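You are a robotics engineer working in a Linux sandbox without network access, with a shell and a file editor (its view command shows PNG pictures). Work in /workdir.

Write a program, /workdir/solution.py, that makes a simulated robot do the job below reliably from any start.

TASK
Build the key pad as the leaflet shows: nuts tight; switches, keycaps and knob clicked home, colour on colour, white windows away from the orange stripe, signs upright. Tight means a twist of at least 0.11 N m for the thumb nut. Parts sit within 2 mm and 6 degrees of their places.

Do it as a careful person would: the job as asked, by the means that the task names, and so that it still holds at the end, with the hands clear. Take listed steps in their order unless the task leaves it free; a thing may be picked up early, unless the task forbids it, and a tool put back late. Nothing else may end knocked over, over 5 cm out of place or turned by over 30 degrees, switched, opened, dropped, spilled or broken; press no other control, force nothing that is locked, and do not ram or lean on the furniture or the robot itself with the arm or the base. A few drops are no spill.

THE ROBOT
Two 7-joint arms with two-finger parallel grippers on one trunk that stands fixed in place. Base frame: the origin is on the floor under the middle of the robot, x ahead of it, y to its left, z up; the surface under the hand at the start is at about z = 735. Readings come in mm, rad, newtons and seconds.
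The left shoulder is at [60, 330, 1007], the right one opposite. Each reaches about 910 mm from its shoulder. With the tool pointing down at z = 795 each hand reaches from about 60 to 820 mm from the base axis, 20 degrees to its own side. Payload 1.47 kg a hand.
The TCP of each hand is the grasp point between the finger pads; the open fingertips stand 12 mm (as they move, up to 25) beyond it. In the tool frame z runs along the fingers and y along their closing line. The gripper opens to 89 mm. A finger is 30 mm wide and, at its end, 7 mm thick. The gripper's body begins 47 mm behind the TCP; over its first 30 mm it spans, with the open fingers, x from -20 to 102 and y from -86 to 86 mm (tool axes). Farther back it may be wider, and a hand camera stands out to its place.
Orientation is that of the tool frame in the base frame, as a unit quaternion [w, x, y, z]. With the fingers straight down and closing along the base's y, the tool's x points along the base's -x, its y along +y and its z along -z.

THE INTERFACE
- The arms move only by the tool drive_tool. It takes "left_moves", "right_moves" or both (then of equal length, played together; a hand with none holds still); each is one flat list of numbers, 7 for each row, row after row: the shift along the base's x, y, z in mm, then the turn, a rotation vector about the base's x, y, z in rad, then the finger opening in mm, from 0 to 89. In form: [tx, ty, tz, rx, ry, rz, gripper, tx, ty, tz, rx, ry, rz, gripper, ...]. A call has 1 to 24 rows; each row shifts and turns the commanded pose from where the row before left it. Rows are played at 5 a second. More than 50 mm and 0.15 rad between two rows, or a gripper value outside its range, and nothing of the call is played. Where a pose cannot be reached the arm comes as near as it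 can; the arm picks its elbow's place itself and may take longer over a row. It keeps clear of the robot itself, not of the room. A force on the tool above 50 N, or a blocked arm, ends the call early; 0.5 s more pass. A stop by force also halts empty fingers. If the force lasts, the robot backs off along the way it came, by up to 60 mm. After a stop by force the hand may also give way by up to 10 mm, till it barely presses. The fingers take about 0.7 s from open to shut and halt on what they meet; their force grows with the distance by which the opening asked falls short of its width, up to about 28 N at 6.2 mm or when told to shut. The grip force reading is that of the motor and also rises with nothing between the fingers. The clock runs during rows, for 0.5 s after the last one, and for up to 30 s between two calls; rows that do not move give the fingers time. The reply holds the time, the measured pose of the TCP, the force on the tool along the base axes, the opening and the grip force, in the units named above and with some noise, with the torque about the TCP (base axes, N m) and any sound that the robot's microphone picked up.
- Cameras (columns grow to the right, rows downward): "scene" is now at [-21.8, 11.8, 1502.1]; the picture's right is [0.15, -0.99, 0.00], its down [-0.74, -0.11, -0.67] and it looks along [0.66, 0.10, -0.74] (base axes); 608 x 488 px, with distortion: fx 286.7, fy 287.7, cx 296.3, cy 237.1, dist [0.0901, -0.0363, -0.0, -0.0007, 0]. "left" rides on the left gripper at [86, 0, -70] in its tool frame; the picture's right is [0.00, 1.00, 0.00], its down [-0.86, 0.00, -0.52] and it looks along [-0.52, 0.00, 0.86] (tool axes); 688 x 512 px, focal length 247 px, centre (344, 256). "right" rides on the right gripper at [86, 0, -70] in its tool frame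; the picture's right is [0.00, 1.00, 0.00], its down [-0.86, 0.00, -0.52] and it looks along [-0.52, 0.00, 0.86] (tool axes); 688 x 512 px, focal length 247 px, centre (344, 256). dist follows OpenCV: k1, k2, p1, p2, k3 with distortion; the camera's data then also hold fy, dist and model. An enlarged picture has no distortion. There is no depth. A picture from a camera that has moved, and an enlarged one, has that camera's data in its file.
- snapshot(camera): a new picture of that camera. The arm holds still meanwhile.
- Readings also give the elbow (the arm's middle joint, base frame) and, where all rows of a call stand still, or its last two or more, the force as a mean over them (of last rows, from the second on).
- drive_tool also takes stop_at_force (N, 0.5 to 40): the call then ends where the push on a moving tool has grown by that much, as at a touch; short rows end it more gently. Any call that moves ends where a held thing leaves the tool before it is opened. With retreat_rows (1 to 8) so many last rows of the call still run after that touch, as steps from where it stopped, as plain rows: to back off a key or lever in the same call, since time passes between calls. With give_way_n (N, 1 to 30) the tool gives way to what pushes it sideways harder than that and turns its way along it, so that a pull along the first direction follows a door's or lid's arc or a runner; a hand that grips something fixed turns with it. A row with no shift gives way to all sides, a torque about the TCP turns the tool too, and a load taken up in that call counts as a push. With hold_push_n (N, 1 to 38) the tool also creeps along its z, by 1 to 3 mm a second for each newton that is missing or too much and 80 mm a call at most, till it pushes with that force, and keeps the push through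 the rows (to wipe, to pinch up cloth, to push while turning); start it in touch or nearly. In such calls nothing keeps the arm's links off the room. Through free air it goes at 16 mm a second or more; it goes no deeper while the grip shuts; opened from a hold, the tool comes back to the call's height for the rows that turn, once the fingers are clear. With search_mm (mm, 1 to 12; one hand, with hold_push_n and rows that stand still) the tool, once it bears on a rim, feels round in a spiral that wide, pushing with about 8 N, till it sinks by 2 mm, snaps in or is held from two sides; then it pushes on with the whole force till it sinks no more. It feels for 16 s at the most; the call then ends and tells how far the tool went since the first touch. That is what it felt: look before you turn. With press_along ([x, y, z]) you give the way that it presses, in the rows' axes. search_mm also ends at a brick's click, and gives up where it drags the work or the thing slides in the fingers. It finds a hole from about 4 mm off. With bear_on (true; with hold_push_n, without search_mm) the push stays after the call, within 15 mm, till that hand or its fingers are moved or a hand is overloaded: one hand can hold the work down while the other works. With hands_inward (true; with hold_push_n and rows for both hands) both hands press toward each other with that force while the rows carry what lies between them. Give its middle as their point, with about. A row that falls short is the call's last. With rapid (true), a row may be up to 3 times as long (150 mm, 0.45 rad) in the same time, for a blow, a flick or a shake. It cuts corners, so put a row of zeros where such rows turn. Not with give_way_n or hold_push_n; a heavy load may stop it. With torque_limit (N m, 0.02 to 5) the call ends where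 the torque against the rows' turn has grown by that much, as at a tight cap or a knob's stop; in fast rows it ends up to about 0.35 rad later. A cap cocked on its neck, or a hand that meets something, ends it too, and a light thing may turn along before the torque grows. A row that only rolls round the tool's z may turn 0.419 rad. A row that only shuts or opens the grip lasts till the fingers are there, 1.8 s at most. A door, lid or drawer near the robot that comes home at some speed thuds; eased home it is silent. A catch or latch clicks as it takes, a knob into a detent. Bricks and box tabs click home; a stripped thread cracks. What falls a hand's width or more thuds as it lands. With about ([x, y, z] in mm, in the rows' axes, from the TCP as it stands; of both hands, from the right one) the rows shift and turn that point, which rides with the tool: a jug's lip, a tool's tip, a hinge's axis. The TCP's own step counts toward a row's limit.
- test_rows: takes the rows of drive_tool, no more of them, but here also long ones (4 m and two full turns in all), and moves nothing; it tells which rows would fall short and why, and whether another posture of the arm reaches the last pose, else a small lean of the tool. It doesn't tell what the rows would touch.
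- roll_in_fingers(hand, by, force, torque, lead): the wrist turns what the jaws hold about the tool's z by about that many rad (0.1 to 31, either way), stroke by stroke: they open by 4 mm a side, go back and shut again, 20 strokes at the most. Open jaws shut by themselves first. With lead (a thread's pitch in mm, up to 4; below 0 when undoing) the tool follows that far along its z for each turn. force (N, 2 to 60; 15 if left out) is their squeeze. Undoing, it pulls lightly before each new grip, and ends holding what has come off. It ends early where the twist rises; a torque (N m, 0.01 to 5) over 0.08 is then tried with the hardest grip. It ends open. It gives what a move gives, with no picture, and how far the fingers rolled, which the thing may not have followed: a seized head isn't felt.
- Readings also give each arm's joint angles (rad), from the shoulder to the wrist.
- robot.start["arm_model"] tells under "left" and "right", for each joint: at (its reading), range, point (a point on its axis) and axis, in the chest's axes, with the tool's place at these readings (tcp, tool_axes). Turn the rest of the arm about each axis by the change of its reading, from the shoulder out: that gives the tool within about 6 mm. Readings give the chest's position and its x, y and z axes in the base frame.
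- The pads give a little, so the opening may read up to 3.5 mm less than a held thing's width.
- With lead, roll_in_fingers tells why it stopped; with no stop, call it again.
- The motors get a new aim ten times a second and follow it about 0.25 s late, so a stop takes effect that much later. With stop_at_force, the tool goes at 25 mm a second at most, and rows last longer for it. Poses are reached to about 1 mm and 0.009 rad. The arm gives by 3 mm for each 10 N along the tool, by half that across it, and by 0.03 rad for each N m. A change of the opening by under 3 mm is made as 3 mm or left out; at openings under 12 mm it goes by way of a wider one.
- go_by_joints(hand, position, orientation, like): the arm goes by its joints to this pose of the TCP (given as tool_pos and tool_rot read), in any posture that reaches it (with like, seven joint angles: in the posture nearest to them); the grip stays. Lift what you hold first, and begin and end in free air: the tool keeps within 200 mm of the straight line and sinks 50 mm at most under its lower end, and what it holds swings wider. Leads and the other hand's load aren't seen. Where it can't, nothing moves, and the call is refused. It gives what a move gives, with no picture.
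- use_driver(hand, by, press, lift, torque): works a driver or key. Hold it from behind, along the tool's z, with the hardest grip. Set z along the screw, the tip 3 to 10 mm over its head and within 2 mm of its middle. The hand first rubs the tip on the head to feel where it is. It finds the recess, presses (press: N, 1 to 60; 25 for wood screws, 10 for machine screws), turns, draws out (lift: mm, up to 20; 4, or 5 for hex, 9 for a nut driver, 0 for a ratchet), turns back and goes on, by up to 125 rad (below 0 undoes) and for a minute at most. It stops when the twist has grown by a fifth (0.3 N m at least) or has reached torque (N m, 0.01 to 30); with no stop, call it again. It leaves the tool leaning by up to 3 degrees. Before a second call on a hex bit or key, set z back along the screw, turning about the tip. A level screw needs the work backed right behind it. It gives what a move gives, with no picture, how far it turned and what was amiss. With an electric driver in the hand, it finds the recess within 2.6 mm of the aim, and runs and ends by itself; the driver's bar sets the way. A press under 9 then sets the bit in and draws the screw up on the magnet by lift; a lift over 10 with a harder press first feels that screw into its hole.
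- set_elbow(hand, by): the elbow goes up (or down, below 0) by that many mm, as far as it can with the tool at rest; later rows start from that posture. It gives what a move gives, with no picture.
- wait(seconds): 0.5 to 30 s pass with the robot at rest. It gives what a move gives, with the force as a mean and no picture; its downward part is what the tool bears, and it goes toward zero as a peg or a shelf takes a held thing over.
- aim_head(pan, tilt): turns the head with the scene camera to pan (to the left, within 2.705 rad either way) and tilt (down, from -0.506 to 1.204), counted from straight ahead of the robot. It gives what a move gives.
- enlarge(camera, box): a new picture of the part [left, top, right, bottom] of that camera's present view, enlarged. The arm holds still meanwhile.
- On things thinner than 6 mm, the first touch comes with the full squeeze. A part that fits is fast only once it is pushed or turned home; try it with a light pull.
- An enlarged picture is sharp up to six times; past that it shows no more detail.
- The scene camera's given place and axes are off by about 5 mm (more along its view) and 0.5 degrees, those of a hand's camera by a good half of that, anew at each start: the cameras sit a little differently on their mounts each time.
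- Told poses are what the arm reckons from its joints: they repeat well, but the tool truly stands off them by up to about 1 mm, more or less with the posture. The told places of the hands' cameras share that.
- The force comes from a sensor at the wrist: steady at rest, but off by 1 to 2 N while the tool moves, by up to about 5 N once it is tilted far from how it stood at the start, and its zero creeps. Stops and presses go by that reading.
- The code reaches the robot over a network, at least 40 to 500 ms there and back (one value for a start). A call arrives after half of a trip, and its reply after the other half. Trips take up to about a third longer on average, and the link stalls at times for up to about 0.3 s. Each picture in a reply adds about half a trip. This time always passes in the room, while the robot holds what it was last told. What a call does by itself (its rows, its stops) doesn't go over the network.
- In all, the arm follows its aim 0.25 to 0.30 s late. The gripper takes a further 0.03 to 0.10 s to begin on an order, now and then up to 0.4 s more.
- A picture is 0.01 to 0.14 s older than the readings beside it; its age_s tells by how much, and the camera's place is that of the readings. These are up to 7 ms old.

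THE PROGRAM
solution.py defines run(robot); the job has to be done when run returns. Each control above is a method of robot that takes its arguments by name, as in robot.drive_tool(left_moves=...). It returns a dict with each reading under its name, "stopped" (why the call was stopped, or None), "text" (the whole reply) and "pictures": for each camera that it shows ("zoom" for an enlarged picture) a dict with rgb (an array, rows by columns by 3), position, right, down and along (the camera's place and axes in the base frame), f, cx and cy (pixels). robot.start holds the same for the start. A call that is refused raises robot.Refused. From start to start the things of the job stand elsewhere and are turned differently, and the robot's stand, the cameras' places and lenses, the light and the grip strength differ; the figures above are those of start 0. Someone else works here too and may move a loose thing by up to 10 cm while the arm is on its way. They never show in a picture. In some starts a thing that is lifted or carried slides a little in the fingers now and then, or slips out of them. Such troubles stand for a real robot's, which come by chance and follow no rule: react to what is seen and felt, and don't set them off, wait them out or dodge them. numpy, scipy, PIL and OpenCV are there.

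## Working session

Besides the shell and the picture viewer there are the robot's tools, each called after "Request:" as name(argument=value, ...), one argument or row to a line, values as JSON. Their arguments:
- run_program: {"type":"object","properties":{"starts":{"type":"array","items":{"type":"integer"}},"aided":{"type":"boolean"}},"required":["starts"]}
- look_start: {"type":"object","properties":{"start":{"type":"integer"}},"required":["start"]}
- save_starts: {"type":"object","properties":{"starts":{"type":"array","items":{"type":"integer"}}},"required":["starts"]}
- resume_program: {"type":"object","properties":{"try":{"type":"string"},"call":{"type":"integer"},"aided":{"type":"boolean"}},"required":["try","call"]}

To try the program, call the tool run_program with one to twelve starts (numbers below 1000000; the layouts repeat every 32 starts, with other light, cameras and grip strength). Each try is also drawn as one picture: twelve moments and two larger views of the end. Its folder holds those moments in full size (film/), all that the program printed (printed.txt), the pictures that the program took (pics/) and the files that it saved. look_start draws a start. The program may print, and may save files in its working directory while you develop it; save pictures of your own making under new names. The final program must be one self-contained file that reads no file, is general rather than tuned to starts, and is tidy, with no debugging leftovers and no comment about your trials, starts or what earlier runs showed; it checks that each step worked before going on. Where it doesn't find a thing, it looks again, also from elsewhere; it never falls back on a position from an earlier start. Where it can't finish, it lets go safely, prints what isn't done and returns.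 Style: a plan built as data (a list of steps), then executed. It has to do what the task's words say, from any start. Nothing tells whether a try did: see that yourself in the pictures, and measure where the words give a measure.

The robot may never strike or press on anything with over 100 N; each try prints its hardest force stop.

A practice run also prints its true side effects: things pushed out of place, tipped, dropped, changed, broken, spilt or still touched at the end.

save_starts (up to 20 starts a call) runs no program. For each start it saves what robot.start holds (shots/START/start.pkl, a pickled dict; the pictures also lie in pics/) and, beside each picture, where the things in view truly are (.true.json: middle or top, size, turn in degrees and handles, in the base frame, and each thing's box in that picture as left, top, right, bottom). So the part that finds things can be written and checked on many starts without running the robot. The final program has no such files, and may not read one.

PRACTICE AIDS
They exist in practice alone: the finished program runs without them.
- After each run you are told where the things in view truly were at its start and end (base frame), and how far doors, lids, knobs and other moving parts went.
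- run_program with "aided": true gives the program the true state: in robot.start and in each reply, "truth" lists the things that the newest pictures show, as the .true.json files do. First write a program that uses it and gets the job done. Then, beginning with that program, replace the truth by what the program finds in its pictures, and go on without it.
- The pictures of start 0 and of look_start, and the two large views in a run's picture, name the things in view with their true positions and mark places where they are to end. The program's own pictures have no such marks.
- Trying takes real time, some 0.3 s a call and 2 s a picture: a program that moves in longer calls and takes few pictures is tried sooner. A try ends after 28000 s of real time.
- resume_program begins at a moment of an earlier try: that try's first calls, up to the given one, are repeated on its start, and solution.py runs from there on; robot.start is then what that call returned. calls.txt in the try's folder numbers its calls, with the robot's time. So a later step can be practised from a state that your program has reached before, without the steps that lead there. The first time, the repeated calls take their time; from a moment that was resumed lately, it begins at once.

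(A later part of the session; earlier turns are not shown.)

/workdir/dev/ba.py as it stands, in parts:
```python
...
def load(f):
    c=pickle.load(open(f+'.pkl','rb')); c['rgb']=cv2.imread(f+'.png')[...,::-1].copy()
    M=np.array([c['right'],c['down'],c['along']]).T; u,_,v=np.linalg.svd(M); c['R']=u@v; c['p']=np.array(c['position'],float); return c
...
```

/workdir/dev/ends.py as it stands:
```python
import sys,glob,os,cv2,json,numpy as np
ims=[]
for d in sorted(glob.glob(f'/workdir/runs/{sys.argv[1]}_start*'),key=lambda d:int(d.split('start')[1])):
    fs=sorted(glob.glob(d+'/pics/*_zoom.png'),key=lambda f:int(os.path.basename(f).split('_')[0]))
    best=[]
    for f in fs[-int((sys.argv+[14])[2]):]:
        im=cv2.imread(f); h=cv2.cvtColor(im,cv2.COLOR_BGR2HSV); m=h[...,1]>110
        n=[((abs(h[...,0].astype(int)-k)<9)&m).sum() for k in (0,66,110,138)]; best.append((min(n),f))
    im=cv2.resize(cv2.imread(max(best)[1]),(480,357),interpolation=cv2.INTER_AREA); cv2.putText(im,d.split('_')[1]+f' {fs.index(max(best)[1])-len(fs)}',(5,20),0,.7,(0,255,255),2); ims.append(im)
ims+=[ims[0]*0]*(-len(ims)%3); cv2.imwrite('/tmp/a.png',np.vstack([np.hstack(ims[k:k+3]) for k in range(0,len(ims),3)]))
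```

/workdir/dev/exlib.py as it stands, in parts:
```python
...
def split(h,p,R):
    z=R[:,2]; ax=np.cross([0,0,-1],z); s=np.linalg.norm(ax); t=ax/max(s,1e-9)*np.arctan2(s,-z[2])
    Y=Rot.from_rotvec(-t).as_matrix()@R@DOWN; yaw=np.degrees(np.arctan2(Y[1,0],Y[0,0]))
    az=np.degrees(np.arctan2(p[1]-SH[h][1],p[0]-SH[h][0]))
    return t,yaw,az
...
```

View /tmp/a.png

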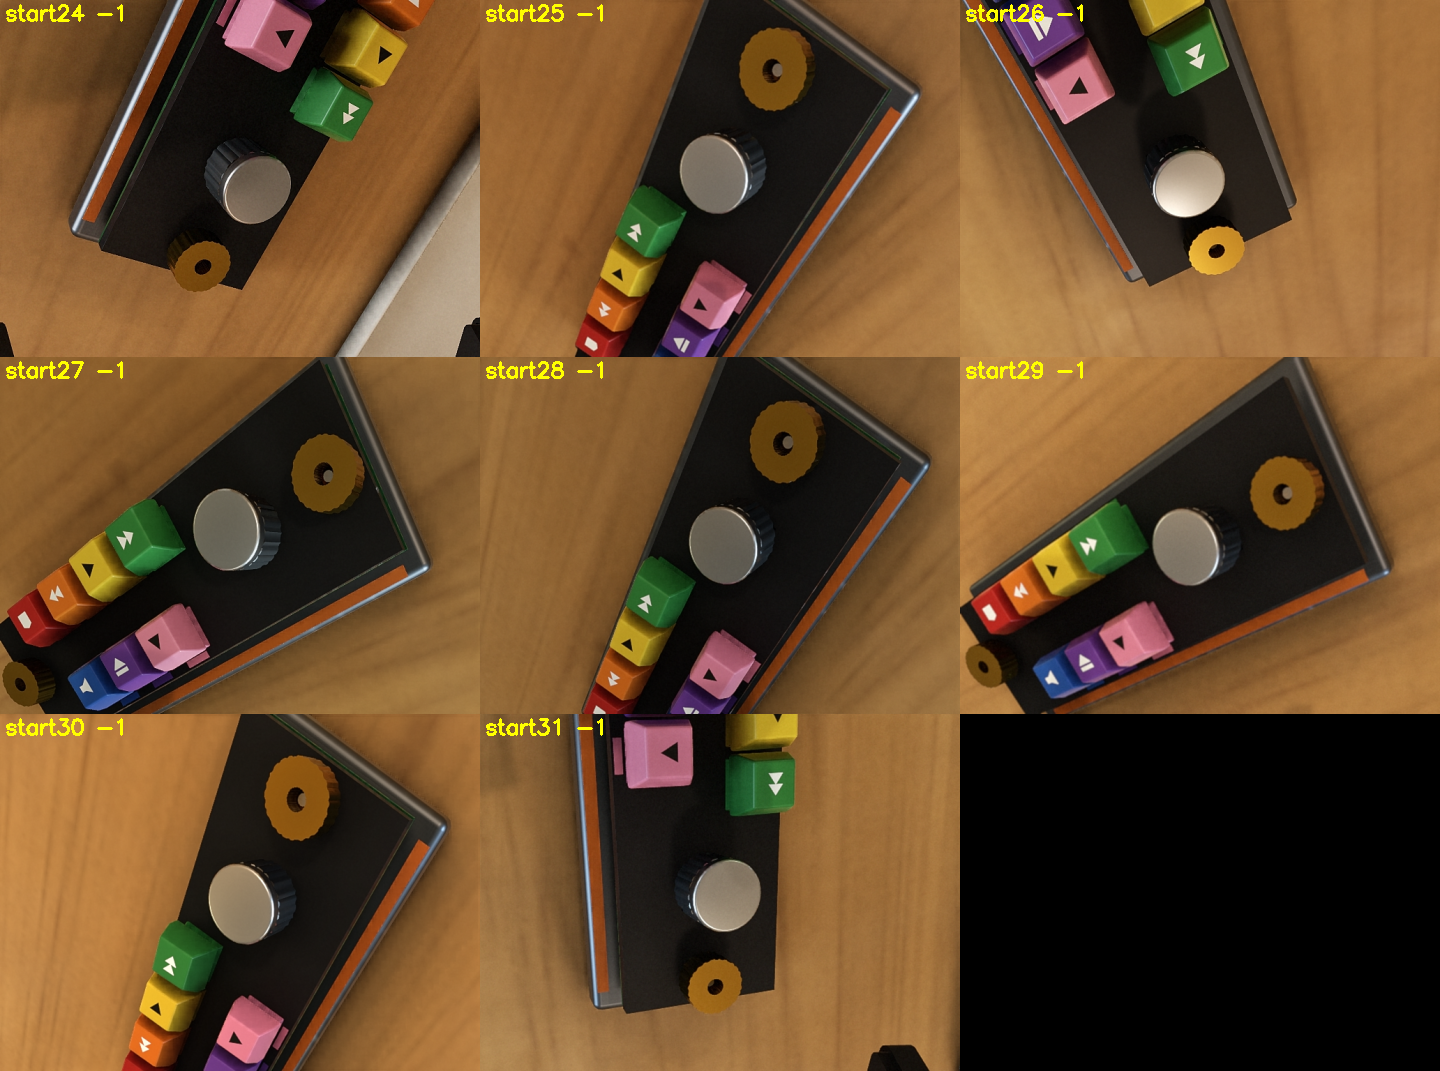

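Request:
run_program(
  starts=[53,109,136,160,196,231,267,303],
)

```text
start 53: the program ran to its end; ended at 2383 s after 1332 calls; force stops 0; side effects: none; picture: runs/030_start53/film.png
truly, at the start (base frame, mm): key pad base middle [602.0, 153.0, 752.0], turned -93.0 degrees; circuit board middle [698.0, 384.0, 762.0], turned -93.0 degrees; switch plate middle [689.0, -86.0, 753.0], turned -93.0 degrees; thumb nut middle [637.0, -5.0, 745.0], turned -180.0 degrees; thumb nut middle [532.0, 1.0, 745.0], turned 10.0 degrees; red key switch middle [779.0, 431.0, 743.0], turned 160.0 degrees; red keycap middle [578.0, -58.0, 745.0], turned -93.0 degrees; orange key switch middle [644.0, 432.0, 748.0], turned 157.0 degrees; orange keycap middle [595.0, -174.0, 745.0], turned 96.0 degrees; yellow key switch middle [563.0, 349.0, 755.0], turned -102.0 degrees; yellow keycap middle [533.0, -33.0, 745.0], turned -93.0 degrees; green key switch middle [535.0, 446.0, 747.0], turned -2.0 degrees; green keycap middle [576.0, -104.0, 745.0], turned -93.0 degrees; blue key switch middle [532.0, 413.0, 747.0], turned -168.0 degrees; blue keycap middle [578.0, 10.0, 745.0], turned 78.0 degrees; purple key switch middle [551.0, 505.0, 742.0], turned -97.0 degrees
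truly, at the end (base frame, mm): key pad base middle [400.0, 59.0, 752.0], turned -90.0 degrees; circuit board middle [400.0, 58.0, 766.0], turned -90.0 degrees; switch plate middle [400.0, 59.0, 759.0], turned -90.0 degrees; thumb nut middle [400.0, -15.0, 767.0], turned -180.0 degrees; thumb nut middle [400.0, 133.0, 767.0], turned 10.0 degrees; red key switch middle [417.0, 105.0, 763.0], turned -90.0 degrees; red keycap middle [417.0, 105.0, 773.0], turned -93.0 degrees; orange key switch middle [417.0, 86.0, 763.0], turned -90.0 degrees; orange keycap middle [417.0, 86.0, 773.0], turned -91.0 degrees; yellow key switch middle [417.0, 67.0, 763.0], turned -91.0 degrees; yellow keycap middle [417.0, 67.0, 773.0], turned -91.0 degrees; green key switch middle [416.0, 48.0, 763.0], turned -91.0 degrees; green keycap middle [416.0, 48.0, 773.0], turned -90.0 degrees; blue key switch middle [385.0, 95.0, 763.0], turned -90.0 degrees; blue keycap middle [385.0, 95.0, 773.0], turned -90.0 degrees; purple key switch middle [385.0, 76.0, 763.0], turned -90.0 degrees
orange keycap: the fingers met something on the way to the orange keycap
orange keycap: the fingers met something on the way to the orange keycap
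blue keycap: the blue keycap has turned in the fingers
knob: the knob is not where it was
The key pad is built.

start 109: the program ran to its end; ended at 2292 s after 1127 calls; force stops 0; side effects: none; picture: runs/030_start109/film.png
truly, at the start (base frame, mm): key pad base middle [628.0, 121.0, 752.0], turned -91.0 degrees; circuit board middle [715.0, 355.0, 762.0], turned -91.0 degrees; switch plate middle [722.0, -115.0, 753.0], turned -91.0 degrees; thumb nut middle [665.0, -33.0, 745.0], turned -61.0 degrees; thumb nut middle [647.0, -88.0, 745.0], turned -64.0 degrees; red key switch middle [497.0, 421.0, 742.0], turned 70.0 degrees; red keycap middle [557.0, -81.0, 745.0], turned -14.0 degrees; orange key switch middle [630.0, 353.0, 755.0], turned 70.0 degrees; orange keycap middle [563.0, -159.0, 745.0], turned -91.0 degrees; yellow key switch middle [756.0, 416.0, 746.0], turned 81.0 degrees; yellow keycap middle [549.0, -24.0, 745.0], turned 23.0 degrees; green key switch middle [524.0, 469.0, 742.0], turned 22.0 degrees; green keycap middle [610.0, -137.0, 745.0], turned -91.0 degrees; blue key switch middle [654.0, 430.0, 746.0], turned -111.0 degrees; blue keycap middle [611.0, -45.0, 745.0], turned -91.0 degrees; purple key switch middle [654.0, 401.0, 748.0], turned -92.0 degrees
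truly, at the end (base frame, mm): key pad base middle [420.0, -3.0, 752.0], turned -89.0 degrees; circuit board middle [420.0, -3.0, 766.0], turned -89.0 degrees; switch plate middle [420.0, -3.0, 759.0], turned -89.0 degrees; thumb nut middle [420.0, -77.0, 767.0], turned -79.0 degrees; thumb nut middle [419.0, 71.0, 767.0], turned -59.0 degrees; red key switch middle [436.0, 43.0, 763.0], turned -89.0 degrees; red keycap middle [436.0, 43.0, 773.0], turned -88.0 degrees; orange key switch middle [436.0, 24.0, 763.0], turned -89.0 degrees; orange keycap middle [436.0, 24.0, 773.0], turned -89.0 degrees; yellow key switch middle [436.0, 5.0, 763.0], turned -89.0 degrees; yellow keycap middle [436.0, 5.0, 773.0], turned -89.0 degrees; green key switch middle [436.0, -14.0, 763.0], turned -89.0 degrees; green keycap middle [436.0, -14.0, 773.0], turned -91.0 degrees; blue key switch middle [404.0, 33.0, 763.0], turned -89.0 degrees; blue keycap middle [404.0, 33.0, 773.0], turned -87.0 degrees; purple key switch middle [404.0, 14.0, 763.0], turned -89.0 degrees
The key pad is built.

start 136: the program ran to its end; ended at 2414 s after 1267 calls; force stops 0; side effects: none; picture: runs/030_start136/film.png
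truly, at the start (base frame, mm): key pad base middle [631.0, 138.0, 752.0], turned -95.0 degrees; circuit board middle [755.0, 463.0, 758.0], turned 127.0 degrees; switch plate middle [709.0, -105.0, 753.0], turned -95.0 degrees; thumb nut middle [710.0, 11.0, 741.0], turned 171.0 degrees; thumb nut middle [643.0, -84.0, 745.0], turned -95.0 degrees; red key switch middle [577.0, 290.0, 749.0], turned -38.0 degrees; red keycap middle [599.0, -72.0, 745.0], turned -95.0 degrees; orange key switch middle [771.0, 353.0, 746.0], turned 161.0 degrees; orange keycap middle [538.0, -152.0, 745.0], turned 161.0 degrees; yellow key switch middle [640.0, 393.0, 754.0], turned -95.0 degrees; yellow keycap middle [537.0, -14.0, 745.0], turned -89.0 degrees; green key switch middle [743.0, 347.0, 748.0], turned -28.0 degrees; green keycap middle [577.0, -151.0, 745.0], turned 124.0 degrees; blue key switch middle [613.0, 505.0, 743.0], turned 41.0 degrees; blue keycap middle [603.0, -27.0, 745.0], turned -95.0 degrees; purple key switch middle [633.0, 313.0, 754.0], turned -95.0 degrees
truly, at the end (base frame, mm): key pad base middle [400.0, -2.0, 752.0], turned -90.0 degrees; circuit board middle [401.0, -3.0, 766.0], turned -90.0 degrees; switch plate middle [401.0, -3.0, 759.0], turned -90.0 degrees; thumb nut middle [400.0, -76.0, 767.0], turned 156.0 degrees; thumb nut middle [400.0, 72.0, 767.0], turned -85.0 degrees; red key switch middle [417.0, 43.0, 763.0], turned -91.0 degrees; red keycap middle [417.0, 43.0, 773.0], turned -94.0 degrees; orange key switch middle [417.0, 24.0, 763.0], turned -90.0 degrees; orange keycap middle [417.0, 24.0, 773.0], turned -93.0 degrees; yellow key switch middle [417.0, 5.0, 763.0], turned -90.0 degrees; yellow keycap middle [417.0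, 5.0, 773.0], turned -91.0 degrees; green key switch middle [417.0, -14.0, 763.0], turned -90.0 degrees; green keycap middle [417.0, -14.0, 773.0], turned -89.0 degrees; blue key switch middle [385.0, 33.0, 763.0], turned -90.0 degrees; blue keycap middle [385.0, 33.0, 773.0], turned -89.0 degrees; purple key switch middle [385.0, 14.0, 763.0], turned -91.0 degrees
blue switch: the blue switch is no longer there
The key pad is built.

start 160: the program ran to its end; ended at 2516 s after 1185 calls; force stops 0; side effects: none; picture: runs/030_start160/film.png
truly, at the start (base frame, mm): key pad base middle [640.0, 139.0, 752.0], turned -95.0 degrees; circuit board middle [744.0, 372.0, 762.0], turned -97.0 degrees; switch plate middle [716.0, -104.0, 753.0], turned -95.0 degrees; thumb nut middle [762.0, 8.0, 741.0], turned -156.0 degrees; thumb nut middle [554.0, 2.0, 745.0], turned 5.0 degrees; red key switch middle [797.0, 413.0, 748.0], turned -55.0 degrees; red keycap middle [615.0, -60.0, 745.0], turned -22.0 degrees; orange key switch middle [686.0, 447.0, 746.0], turned 70.0 degrees; orange keycap middle [555.0, -136.0, 745.0], turned -95.0 degrees; yellow key switch middle [787.0, 319.0, 749.0], turned 115.0 degrees; yellow keycap middle [563.0, -44.0, 745.0], turned -95.0 degrees; green key switch middle [705.0, 503.0, 743.0], turned 145.0 degrees; green keycap middle [614.0, -103.0, 745.0], turned 87.0 degrees; blue key switch middle [681.0, 372.0, 748.0], turned 89.0 degrees; blue keycap middle [610.0, -25.0, 745.0], turned -95.0 degrees; purple key switch middle [639.0, 324.0, 754.0], turned -97.0 degrees
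truly, at the end (base frame, mm): key pad base middle [422.0, 0.0, 752.0], turned -90.0 degrees; circuit board middle [422.0, 1.0, 766.0], turned -89.0 degrees; switch plate middle [422.0, 0.0, 759.0], turned -90.0 degrees; thumb nut middle [422.0, -74.0, 767.0], turned -157.0 degrees; thumb nut middle [421.0, 74.0, 767.0], turned -2.0 degrees; red key switch middle [438.0, 46.0, 763.0], turned -90.0 degrees; red keycap middle [438.0, 46.0, 773.0], turned -89.0 degrees; orange key switch middle [438.0, 27.0, 763.0], turned -90.0 degrees; orange keycap middle [438.0, 27.0, 773.0], turned -90.0 degrees; yellow key switch middle [438.0, 8.0, 763.0], turned -90.0 degrees; yellow keycap middle [438.0, 8.0, 773.0], turned -90.0 degrees; green key switch middle [438.0, -11.0, 763.0], turned -90.0 degrees; green keycap middle [438.0, -11.0, 773.0], turned -88.0 degrees; blue key switch middle [406.0, 37.0, 763.0], turned -89.0 degrees; blue keycap middle [406.0, 37.0, 773.0], turned -89.0 degrees; purple key switch middle [406.0, 18.0, 763.0], turned -90.0 degrees
The key pad is built.

start 196: the program ran to its end; ended at 2627 s after 1333 calls; force stops 0; side effects: none; picture: runs/030_start196/film.png
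truly, at the start (base frame, mm): key pad base middle [609.0, 254.0, 752.0], turned -78.0 degrees; circuit board middle [643.0, 502.0, 762.0], turned -78.0 degrees; switch plate middle [754.0, 44.0, 753.0], turned -78.0 degrees; thumb nut middle [744.0, 160.0, 741.0], turned -99.0 degrees; thumb nut middle [782.0, -67.0, 741.0], turned -58.0 degrees; red key switch middle [568.0, 531.0, 748.0], turned -152.0 degrees; red keycap middle [551.0, 5.0, 741.0], turned 86.0 degrees; orange key switch middle [736.0, 540.0, 742.0], turned -166.0 degrees; orange keycap middle [609.0, -34.0, 745.0], turned -78.0 degrees; yellow key switch middle [462.0, 402.0, 742.0], turned 29.0 degrees; yellow keycap middle [632.0, 75.0, 745.0], turned -134.0 degrees; green key switch middle [554.0, 599.0, 742.0], turned -135.0 degrees; green keycap middle [575.0, -134.0, 741.0], turned 87.0 degrees; blue key switch middle [476.0, 560.0, 747.0], turned 12.0 degrees; blue keycap middle [691.0, 13.0, 745.0], turned 112.0 degrees; purple key switch middle [576.0, 502.0, 748.0], turned 20.0 degrees
truly, at the end (base frame, mm): key pad base middle [419.0, 2.0, 752.0], turned -90.0 degrees; circuit board middle [419.0, 2.0, 766.0], turned -90.0 degrees; switch plate middle [419.0, 2.0, 759.0], turned -90.0 degrees; thumb nut middle [419.0, 76.0, 767.0], turned -144.0 degrees; thumb nut middle [419.0, -72.0, 767.0], turned -141.0 degrees; red key switch middle [435.0, 48.0, 763.0], turned -90.0 degrees; red keycap middle [435.0, 48.0, 773.0], turned -90.0 degrees; orange key switch middle [435.0, 29.0, 763.0], turned -90.0 degrees; orange keycap middle [435.0, 29.0, 773.0], turned -90.0 degrees; yellow key switch middle [435.0, 10.0, 763.0], turned -90.0 degrees; yellow keycap middle [435.0,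 10.0, 773.0], turned -90.0 degrees; green key switch middle [435.0, -10.0, 763.0], turned -90.0 degrees; green keycap middle [435.0, -10.0, 773.0], turned -89.0 degrees; blue key switch middle [403.0, 38.0, 763.0], turned -90.0 degrees; blue keycap middle [403.0, 38.0, 773.0], turned -90.0 degrees; purple key switch middle [403.0, 19.0, 763.0], turned -90.0 degrees
right nut: the right hand was stopped: stopped in row 7 (right hand): the held thing left the tool; the commanded pose is now the measured one
right nut: the right nut is not where it was
red keycap: the right hand was stopped: stopped in row 6 (right hand): the held thing left the tool; the commanded pose is now the measured one
The key pad is built.

start 231: the program ran to its end; ended at 2512 s after 1363 calls; force stops 0; side effects: none; picture: runs/030_start231/film.png
truly, at the start (base frame, mm): key pad base middle [694.0, 143.0, 752.0], turned -99.0 degrees; circuit board middle [814.0, 363.0, 762.0], turned -99.0 degrees; switch plate middle [753.0, -104.0, 753.0], turned -99.0 degrees; thumb nut middle [708.0, -15.0, 745.0], turned 178.0 degrees; thumb nut middle [689.0, -79.0, 745.0], turned -99.0 degrees; red key switch middle [615.0, 339.0, 742.0], turned 61.0 degrees; red keycap middle [639.0, -52.0, 745.0], turned -2.0 degrees; orange key switch middle [757.0, 383.0, 748.0], turned -140.0 degrees; orange keycap middle [585.0, -142.0, 745.0], turned -132.0 degrees; yellow key switch middle [639.0, 465.0, 742.0], turned -88.0 degrees; yellow keycap middle [604.0, -34.0, 745.0], turned -99.0 degrees; green key switch middle [762.0, 426.0, 748.0], turned -79.0 degrees; green keycap middle [543.0, -113.0, 741.0], turned -89.0 degrees; blue key switch middle [658.0, 537.0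, 743.0], turned -68.0 degrees; blue keycap middle [638.0, -1.0, 745.0], turned 33.0 degrees; purple key switch middle [727.0, 465.0, 749.0], turned -49.0 degrees
truly, at the end (base frame, mm): key pad base middle [418.0, 0.0, 752.0], turned -90.0 degrees; circuit board middle [418.0, 0.0, 766.0], turned -90.0 degrees; switch plate middle [419.0, 0.0, 759.0], turned -90.0 degrees; thumb nut middle [419.0, 74.0, 767.0], turned -170.0 degrees; thumb nut middle [418.0, -74.0, 767.0], turned -93.0 degrees; red key switch middle [435.0, 46.0, 763.0], turned -90.0 degrees; red keycap middle [435.0, 46.0, 773.0], turned -90.0 degrees; orange keycap middle [435.0, 27.0, 773.0], turned -91.0 degrees; yellow key switch middle [435.0, 8.0, 763.0], turned -89.0 degrees; yellow keycap middle [435.0, 8.0, 773.0], turned -89.0 degrees; green key switch middle [435.0, -11.0, 763.0], turned -90.0 degrees; green keycap middle [435.0, -11.0, 773.0], turned -92.0 degrees; blue key switch middle [403.0, 37.0, 763.0], turned -89.0 degrees; blue keycap middle [403.0, 37.0, 773.0], turned -93.0 degrees; purple key switch middle [403.0, 18.0, 763.0], turned -91.0 degrees; purple keycap middle [403.0, 18.0, 773.0], turned -91.0 degrees
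purple switch: the left hand was stopped: stopped in row 5 (left hand): the held thing left the tool; the commanded pose is now the measured one
blue switch: the blue switch has turned in the fingers
blue switch: the left hand was stopped: stopped in row 10 (left hand): the held thing left the tool; the commanded pose is now the measured one
blue switch: the blue switch is not where it was
The key pad is built.

start 267: the program ran to its end; ended at 2346 s after 1255 calls; force stops 0; side effects: none; picture: runs/030_start267/film.png
truly, at the start (base frame, mm): key pad base middle [631.0, 118.0, 752.0], turned -94.0 degrees; circuit board middle [733.0, 347.0, 762.0], turned -94.0 degrees; switch plate middle [710.0, -124.0, 753.0], turned -94.0 degrees; thumb nut middle [648.0, -54.0, 745.0], turned -94.0 degrees; thumb nut middle [644.0, -211.0, 745.0], turned 64.0 degrees; red key switch middle [679.0, 402.0, 748.0], turned -108.0 degrees; red keycap middle [615.0, -104.0, 745.0], turned -168.0 degrees; orange key switch middle [634.0, 457.0, 756.0], turned -121.0 degrees; orange keycap middle [496.0, -192.0, 741.0], turned 23.0 degrees; yellow key switch middle [612.0, 470.0, 742.0], turned -174.0 degrees; yellow keycap middle [660.0, -89.0, 745.0], turned -111.0 degrees; green key switch middle [515.0, 424.0, 742.0], turned 56.0 degrees; green keycap middle [597.0, -138.0, 745.0], turned -94.0 degrees; blue key switch middle [683.0, 363.0, 748.0], turned 100.0 degrees; blue keycap middle [555.0, -32.0, 745.0], turned -172.0 degrees; purple key switch middle [682.0, 440.0, 748.0], turned -133.0 degrees
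truly, at the end (base frame, mm): key pad base middle [420.0, -1.0, 752.0], turned -90.0 degrees; circuit board middle [420.0, -1.0, 766.0], turned -90.0 degrees; switch plate middle [420.0, -1.0, 759.0], turned -90.0 degrees; thumb nut middle [420.0, 73.0, 767.0], turned -89.0 degrees; thumb nut middle [420.0, -75.0, 767.0], turned 68.0 degrees; red key switch middle [436.0, 46.0, 763.0], turned -89.0 degrees; red keycap middle [436.0, 46.0, 773.0], turned -89.0 degrees; orange key switch middle [436.0, 27.0, 763.0], turned -89.0 degrees; orange keycap middle [436.0, 27.0, 773.0], turned -90.0 degrees; yellow key switch middle [436.0, 7.0, 763.0], turned -90.0 degrees; yellow keycap middle [436.0, 7.0, 773.0], turned -90.0 degrees; green key switch middle [437.0, -12.0, 763.0], turned -90.0 degrees; green keycap middle [437.0, -12.0, 773.0], turned -89.0 degrees; blue key switch middle [404.0, 36.0, 763.0], turned -90.0 degrees; blue keycap middle [404.0, 36.0, 773.0], turned -89.0 degrees; purple key switch middle [404.0, 17.0, 763.0], turned -89.0 degrees
green keycap: the right hand was stopped: stopped in row 6 (right hand): the held thing left the tool; the commanded pose is now the measured one
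orange keycap: the right hand was stopped: stopped in row 6 (right hand): the held thing left the tool; the commanded pose is now the measured one
blue keycap: the blue keycap has turned in the fingers
The key pad is built.

start 303: the program ran to its end; ended at 2463 s after 1349 calls; force stops 0; side effects: none; picture: runs/030_start303/film.png
truly, at the start (base frame, mm): key pad base middle [644.0, 138.0, 752.0], turned -81.0 degrees; circuit board middle [710.0, 468.0, 758.0], turned 151.0 degrees; switch plate middle [775.0, -80.0, 753.0], turned -81.0 degrees; thumb nut middle [699.0, -26.0, 745.0], turned -81.0 degrees; thumb nut middle [718.0, -81.0, 745.0], turned 50.0 degrees; red key switch middle [744.0, 348.0, 748.0], turned -92.0 degrees; red keycap middle [660.0, -74.0, 745.0], turned -81.0 degrees; orange key switch middle [704.0, 351.0, 748.0], turned -125.0 degrees; orange keycap middle [625.0, -149.0, 745.0], turned -81.0 degrees; yellow key switch middle [535.0, 300.0, 747.0], turned -166.0 degrees; yellow keycap middle [605.0, -21.0, 745.0], turned 56.0 degrees; green key switch middle [520.0, 408.0, 748.0], turned -140.0 degrees; green keycap middle [687.0, -117.0, 745.0], turned -81.0 degrees; blue key switch middle [572.0, 459.0, 748.0], turned -158.0 degrees; blue keycap middle [654.0, -29.0, 745.0], turned -81.0 degrees; purple key switch middle [538.0, 454.0, 747.0], turned 90.0 degrees
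truly, at the end (base frame, mm): key pad base middle [419.0, -1.0, 752.0], turned -89.0 degrees; circuit board middle [419.0, 0.0, 766.0], turned -89.0 degrees; switch plate middle [419.0, 0.0, 759.0], turned -90.0 degrees; thumb nut middle [420.0, -75.0, 767.0], turned -88.0 degrees; thumb nut middle [418.0, 73.0, 767.0], turned 62.0 degrees; red key switch middle [434.0, 46.0, 763.0], turned -90.0 degrees; red keycap middle [434.0, 46.0, 773.0], turned -90.0 degrees; orange key switch middle [435.0, 27.0, 763.0], turned -90.0 degrees; orange keycap middle [435.0, 27.0, 773.0], turned -90.0 degrees; yellow key switch middle [435.0, 8.0, 763.0], turned -89.0 degrees; yellow keycap middle [435.0, 8.0, 773.0], turned -89.0 degrees; green key switch middle [435.0, -11.0, 763.0], turned -89.0 degrees; green keycap middle [435.0, -11.0, 773.0], turned -88.0 degrees; blue key switch middle [403.0, 36.0, 763.0], turned -90.0 degrees; blue keycap middle [403.0, 36.0, 773.0], turned -88.0 degrees; purple key switch middle [403.0, 17.0, 763.0], turned -90.0 degrees
green switch: the fingers did not close on the green switch
red switch: the red switch has turned in the fingers
pink switch: the left hand fell short
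pink switch: the left hand fell short
red keycap: the red keycap is no longer there
The key pad is built.
```

```bash
cd /workdir; rm -f /tmp/a.png /tmp/b.png /tmp/c.png; python dev/ends.py 030 1; mv /tmp/a.png /tmp/b.png
cat > /tmp/w.py <<'E'
import glob,os,json,cv2,numpy as np
BASE={24:(420,-3),25:(420,-2),26:(421,1),27:(421,-1),28:(419,-3),29:(402,59),30:(420,0),31:(420,1),53:(400,59),109:(420,-3),136:(400,-2),160:(422,0),196:(419,2),231:(418,0),267:(420,-1),303:(419,-1)}
ims=[]
for s,(bx,by) in BASE.items():
    d=glob.glob(f'/workdir/runs/0[23][90]_start{s}')[-1]
    fs=sorted(glob.glob(d+'/pics/*_zoom.json'),key=lambda f:int(os.path.basename(f).split('_')[0])); best=(-1,None)
    u,v=np.meshgrid(np.arange(360)/4-62,32-np.arange(256)/4); P=np.dstack([bx+v,by-u,u*0+767.5])
    for f in fs[len(fs)//3:]:
        c=json.load(open(f)); L=(P-c['position'])@np.array([c['right'],c['down'],c['along']]).T
        if not 100<L[128,180,2]<260: continue
        m=(L[...,:2]/L[...,2:]*c['f']+[c['cx'],c['cy']]).astype(np.float32)
        if not(0<m[192,254,0]<688 and 0<m[192,254,1]<512): continue
        im=cv2.remap(cv2.imread(f[:-4]+'png'),m,None,cv2.INTER_LINEAR); w=(im.min(2)>.55*im.max(2))&(im.max(2)>110)
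        k=[(-46+19.05*i,16) for i in range(4)]+[(-46+19.05*(i+.5),-16) for i in range(3)]
        n=[min(w[int((32-y-8)*4):int((32-y+8)*4),int((x+54)*4):int((x+70)*4)].sum(),200) for x,y in k]; sc=sum(n)+3*n[6]+3*n[2]+(im.max(2)>0).mean()
        if sc>best[0]: best=sc,im
    cv2.putText(best[1],str(s),(3,135),0,.6,(0,255,255),2); ims.append(best[1])
cv2.imwrite('/tmp/c.png',np.vstack([np.hstack(ims[k:k+4]) for k in range(0,16,4)]))
E
OMP_NUM_THREADS=1 python /tmp/w.py; md5sum solution.py runs/030_start53/solution.py runs/029_start24/solution.py; for d in runs/030_*; do grep -c roll_in $d/calls.txt; done | tr '\n' ' '
```

```text
85f0e0110179fafe1685cedc5acb179f  solution.py
85f0e0110179fafe1685cedc5acb179f  runs/030_start53/solution.py
85f0e0110179fafe1685cedc5acb179f  runs/029_start24/solution.py
28 28 28 28 28 28 28 28 
```

View /tmp/b.png

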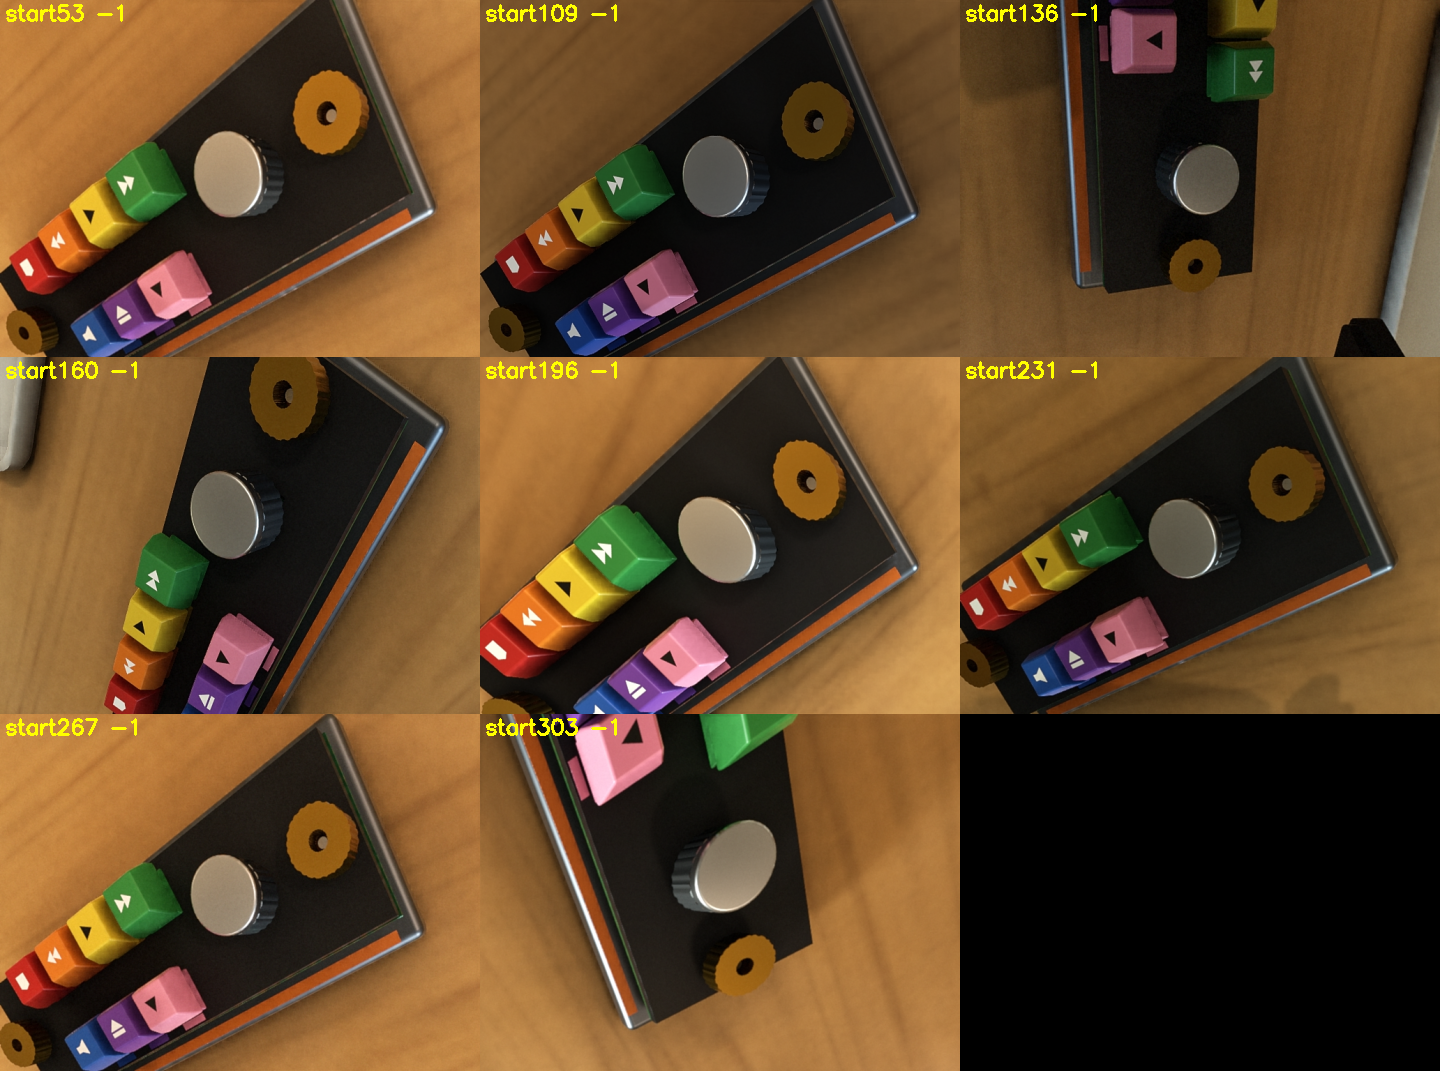

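View /tmp/c.png

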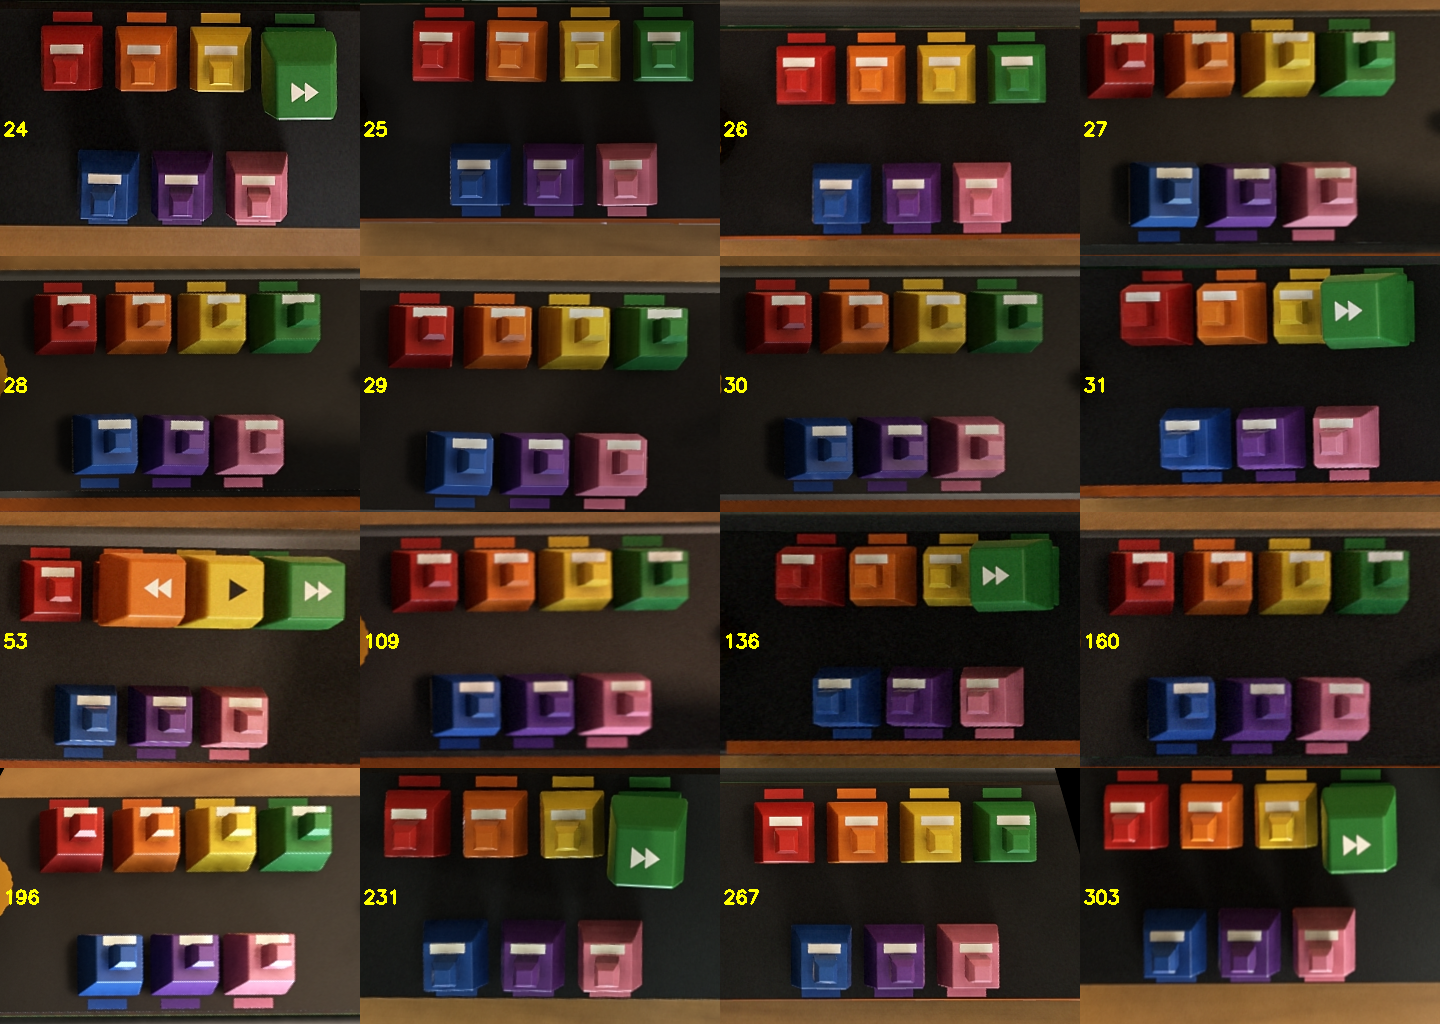

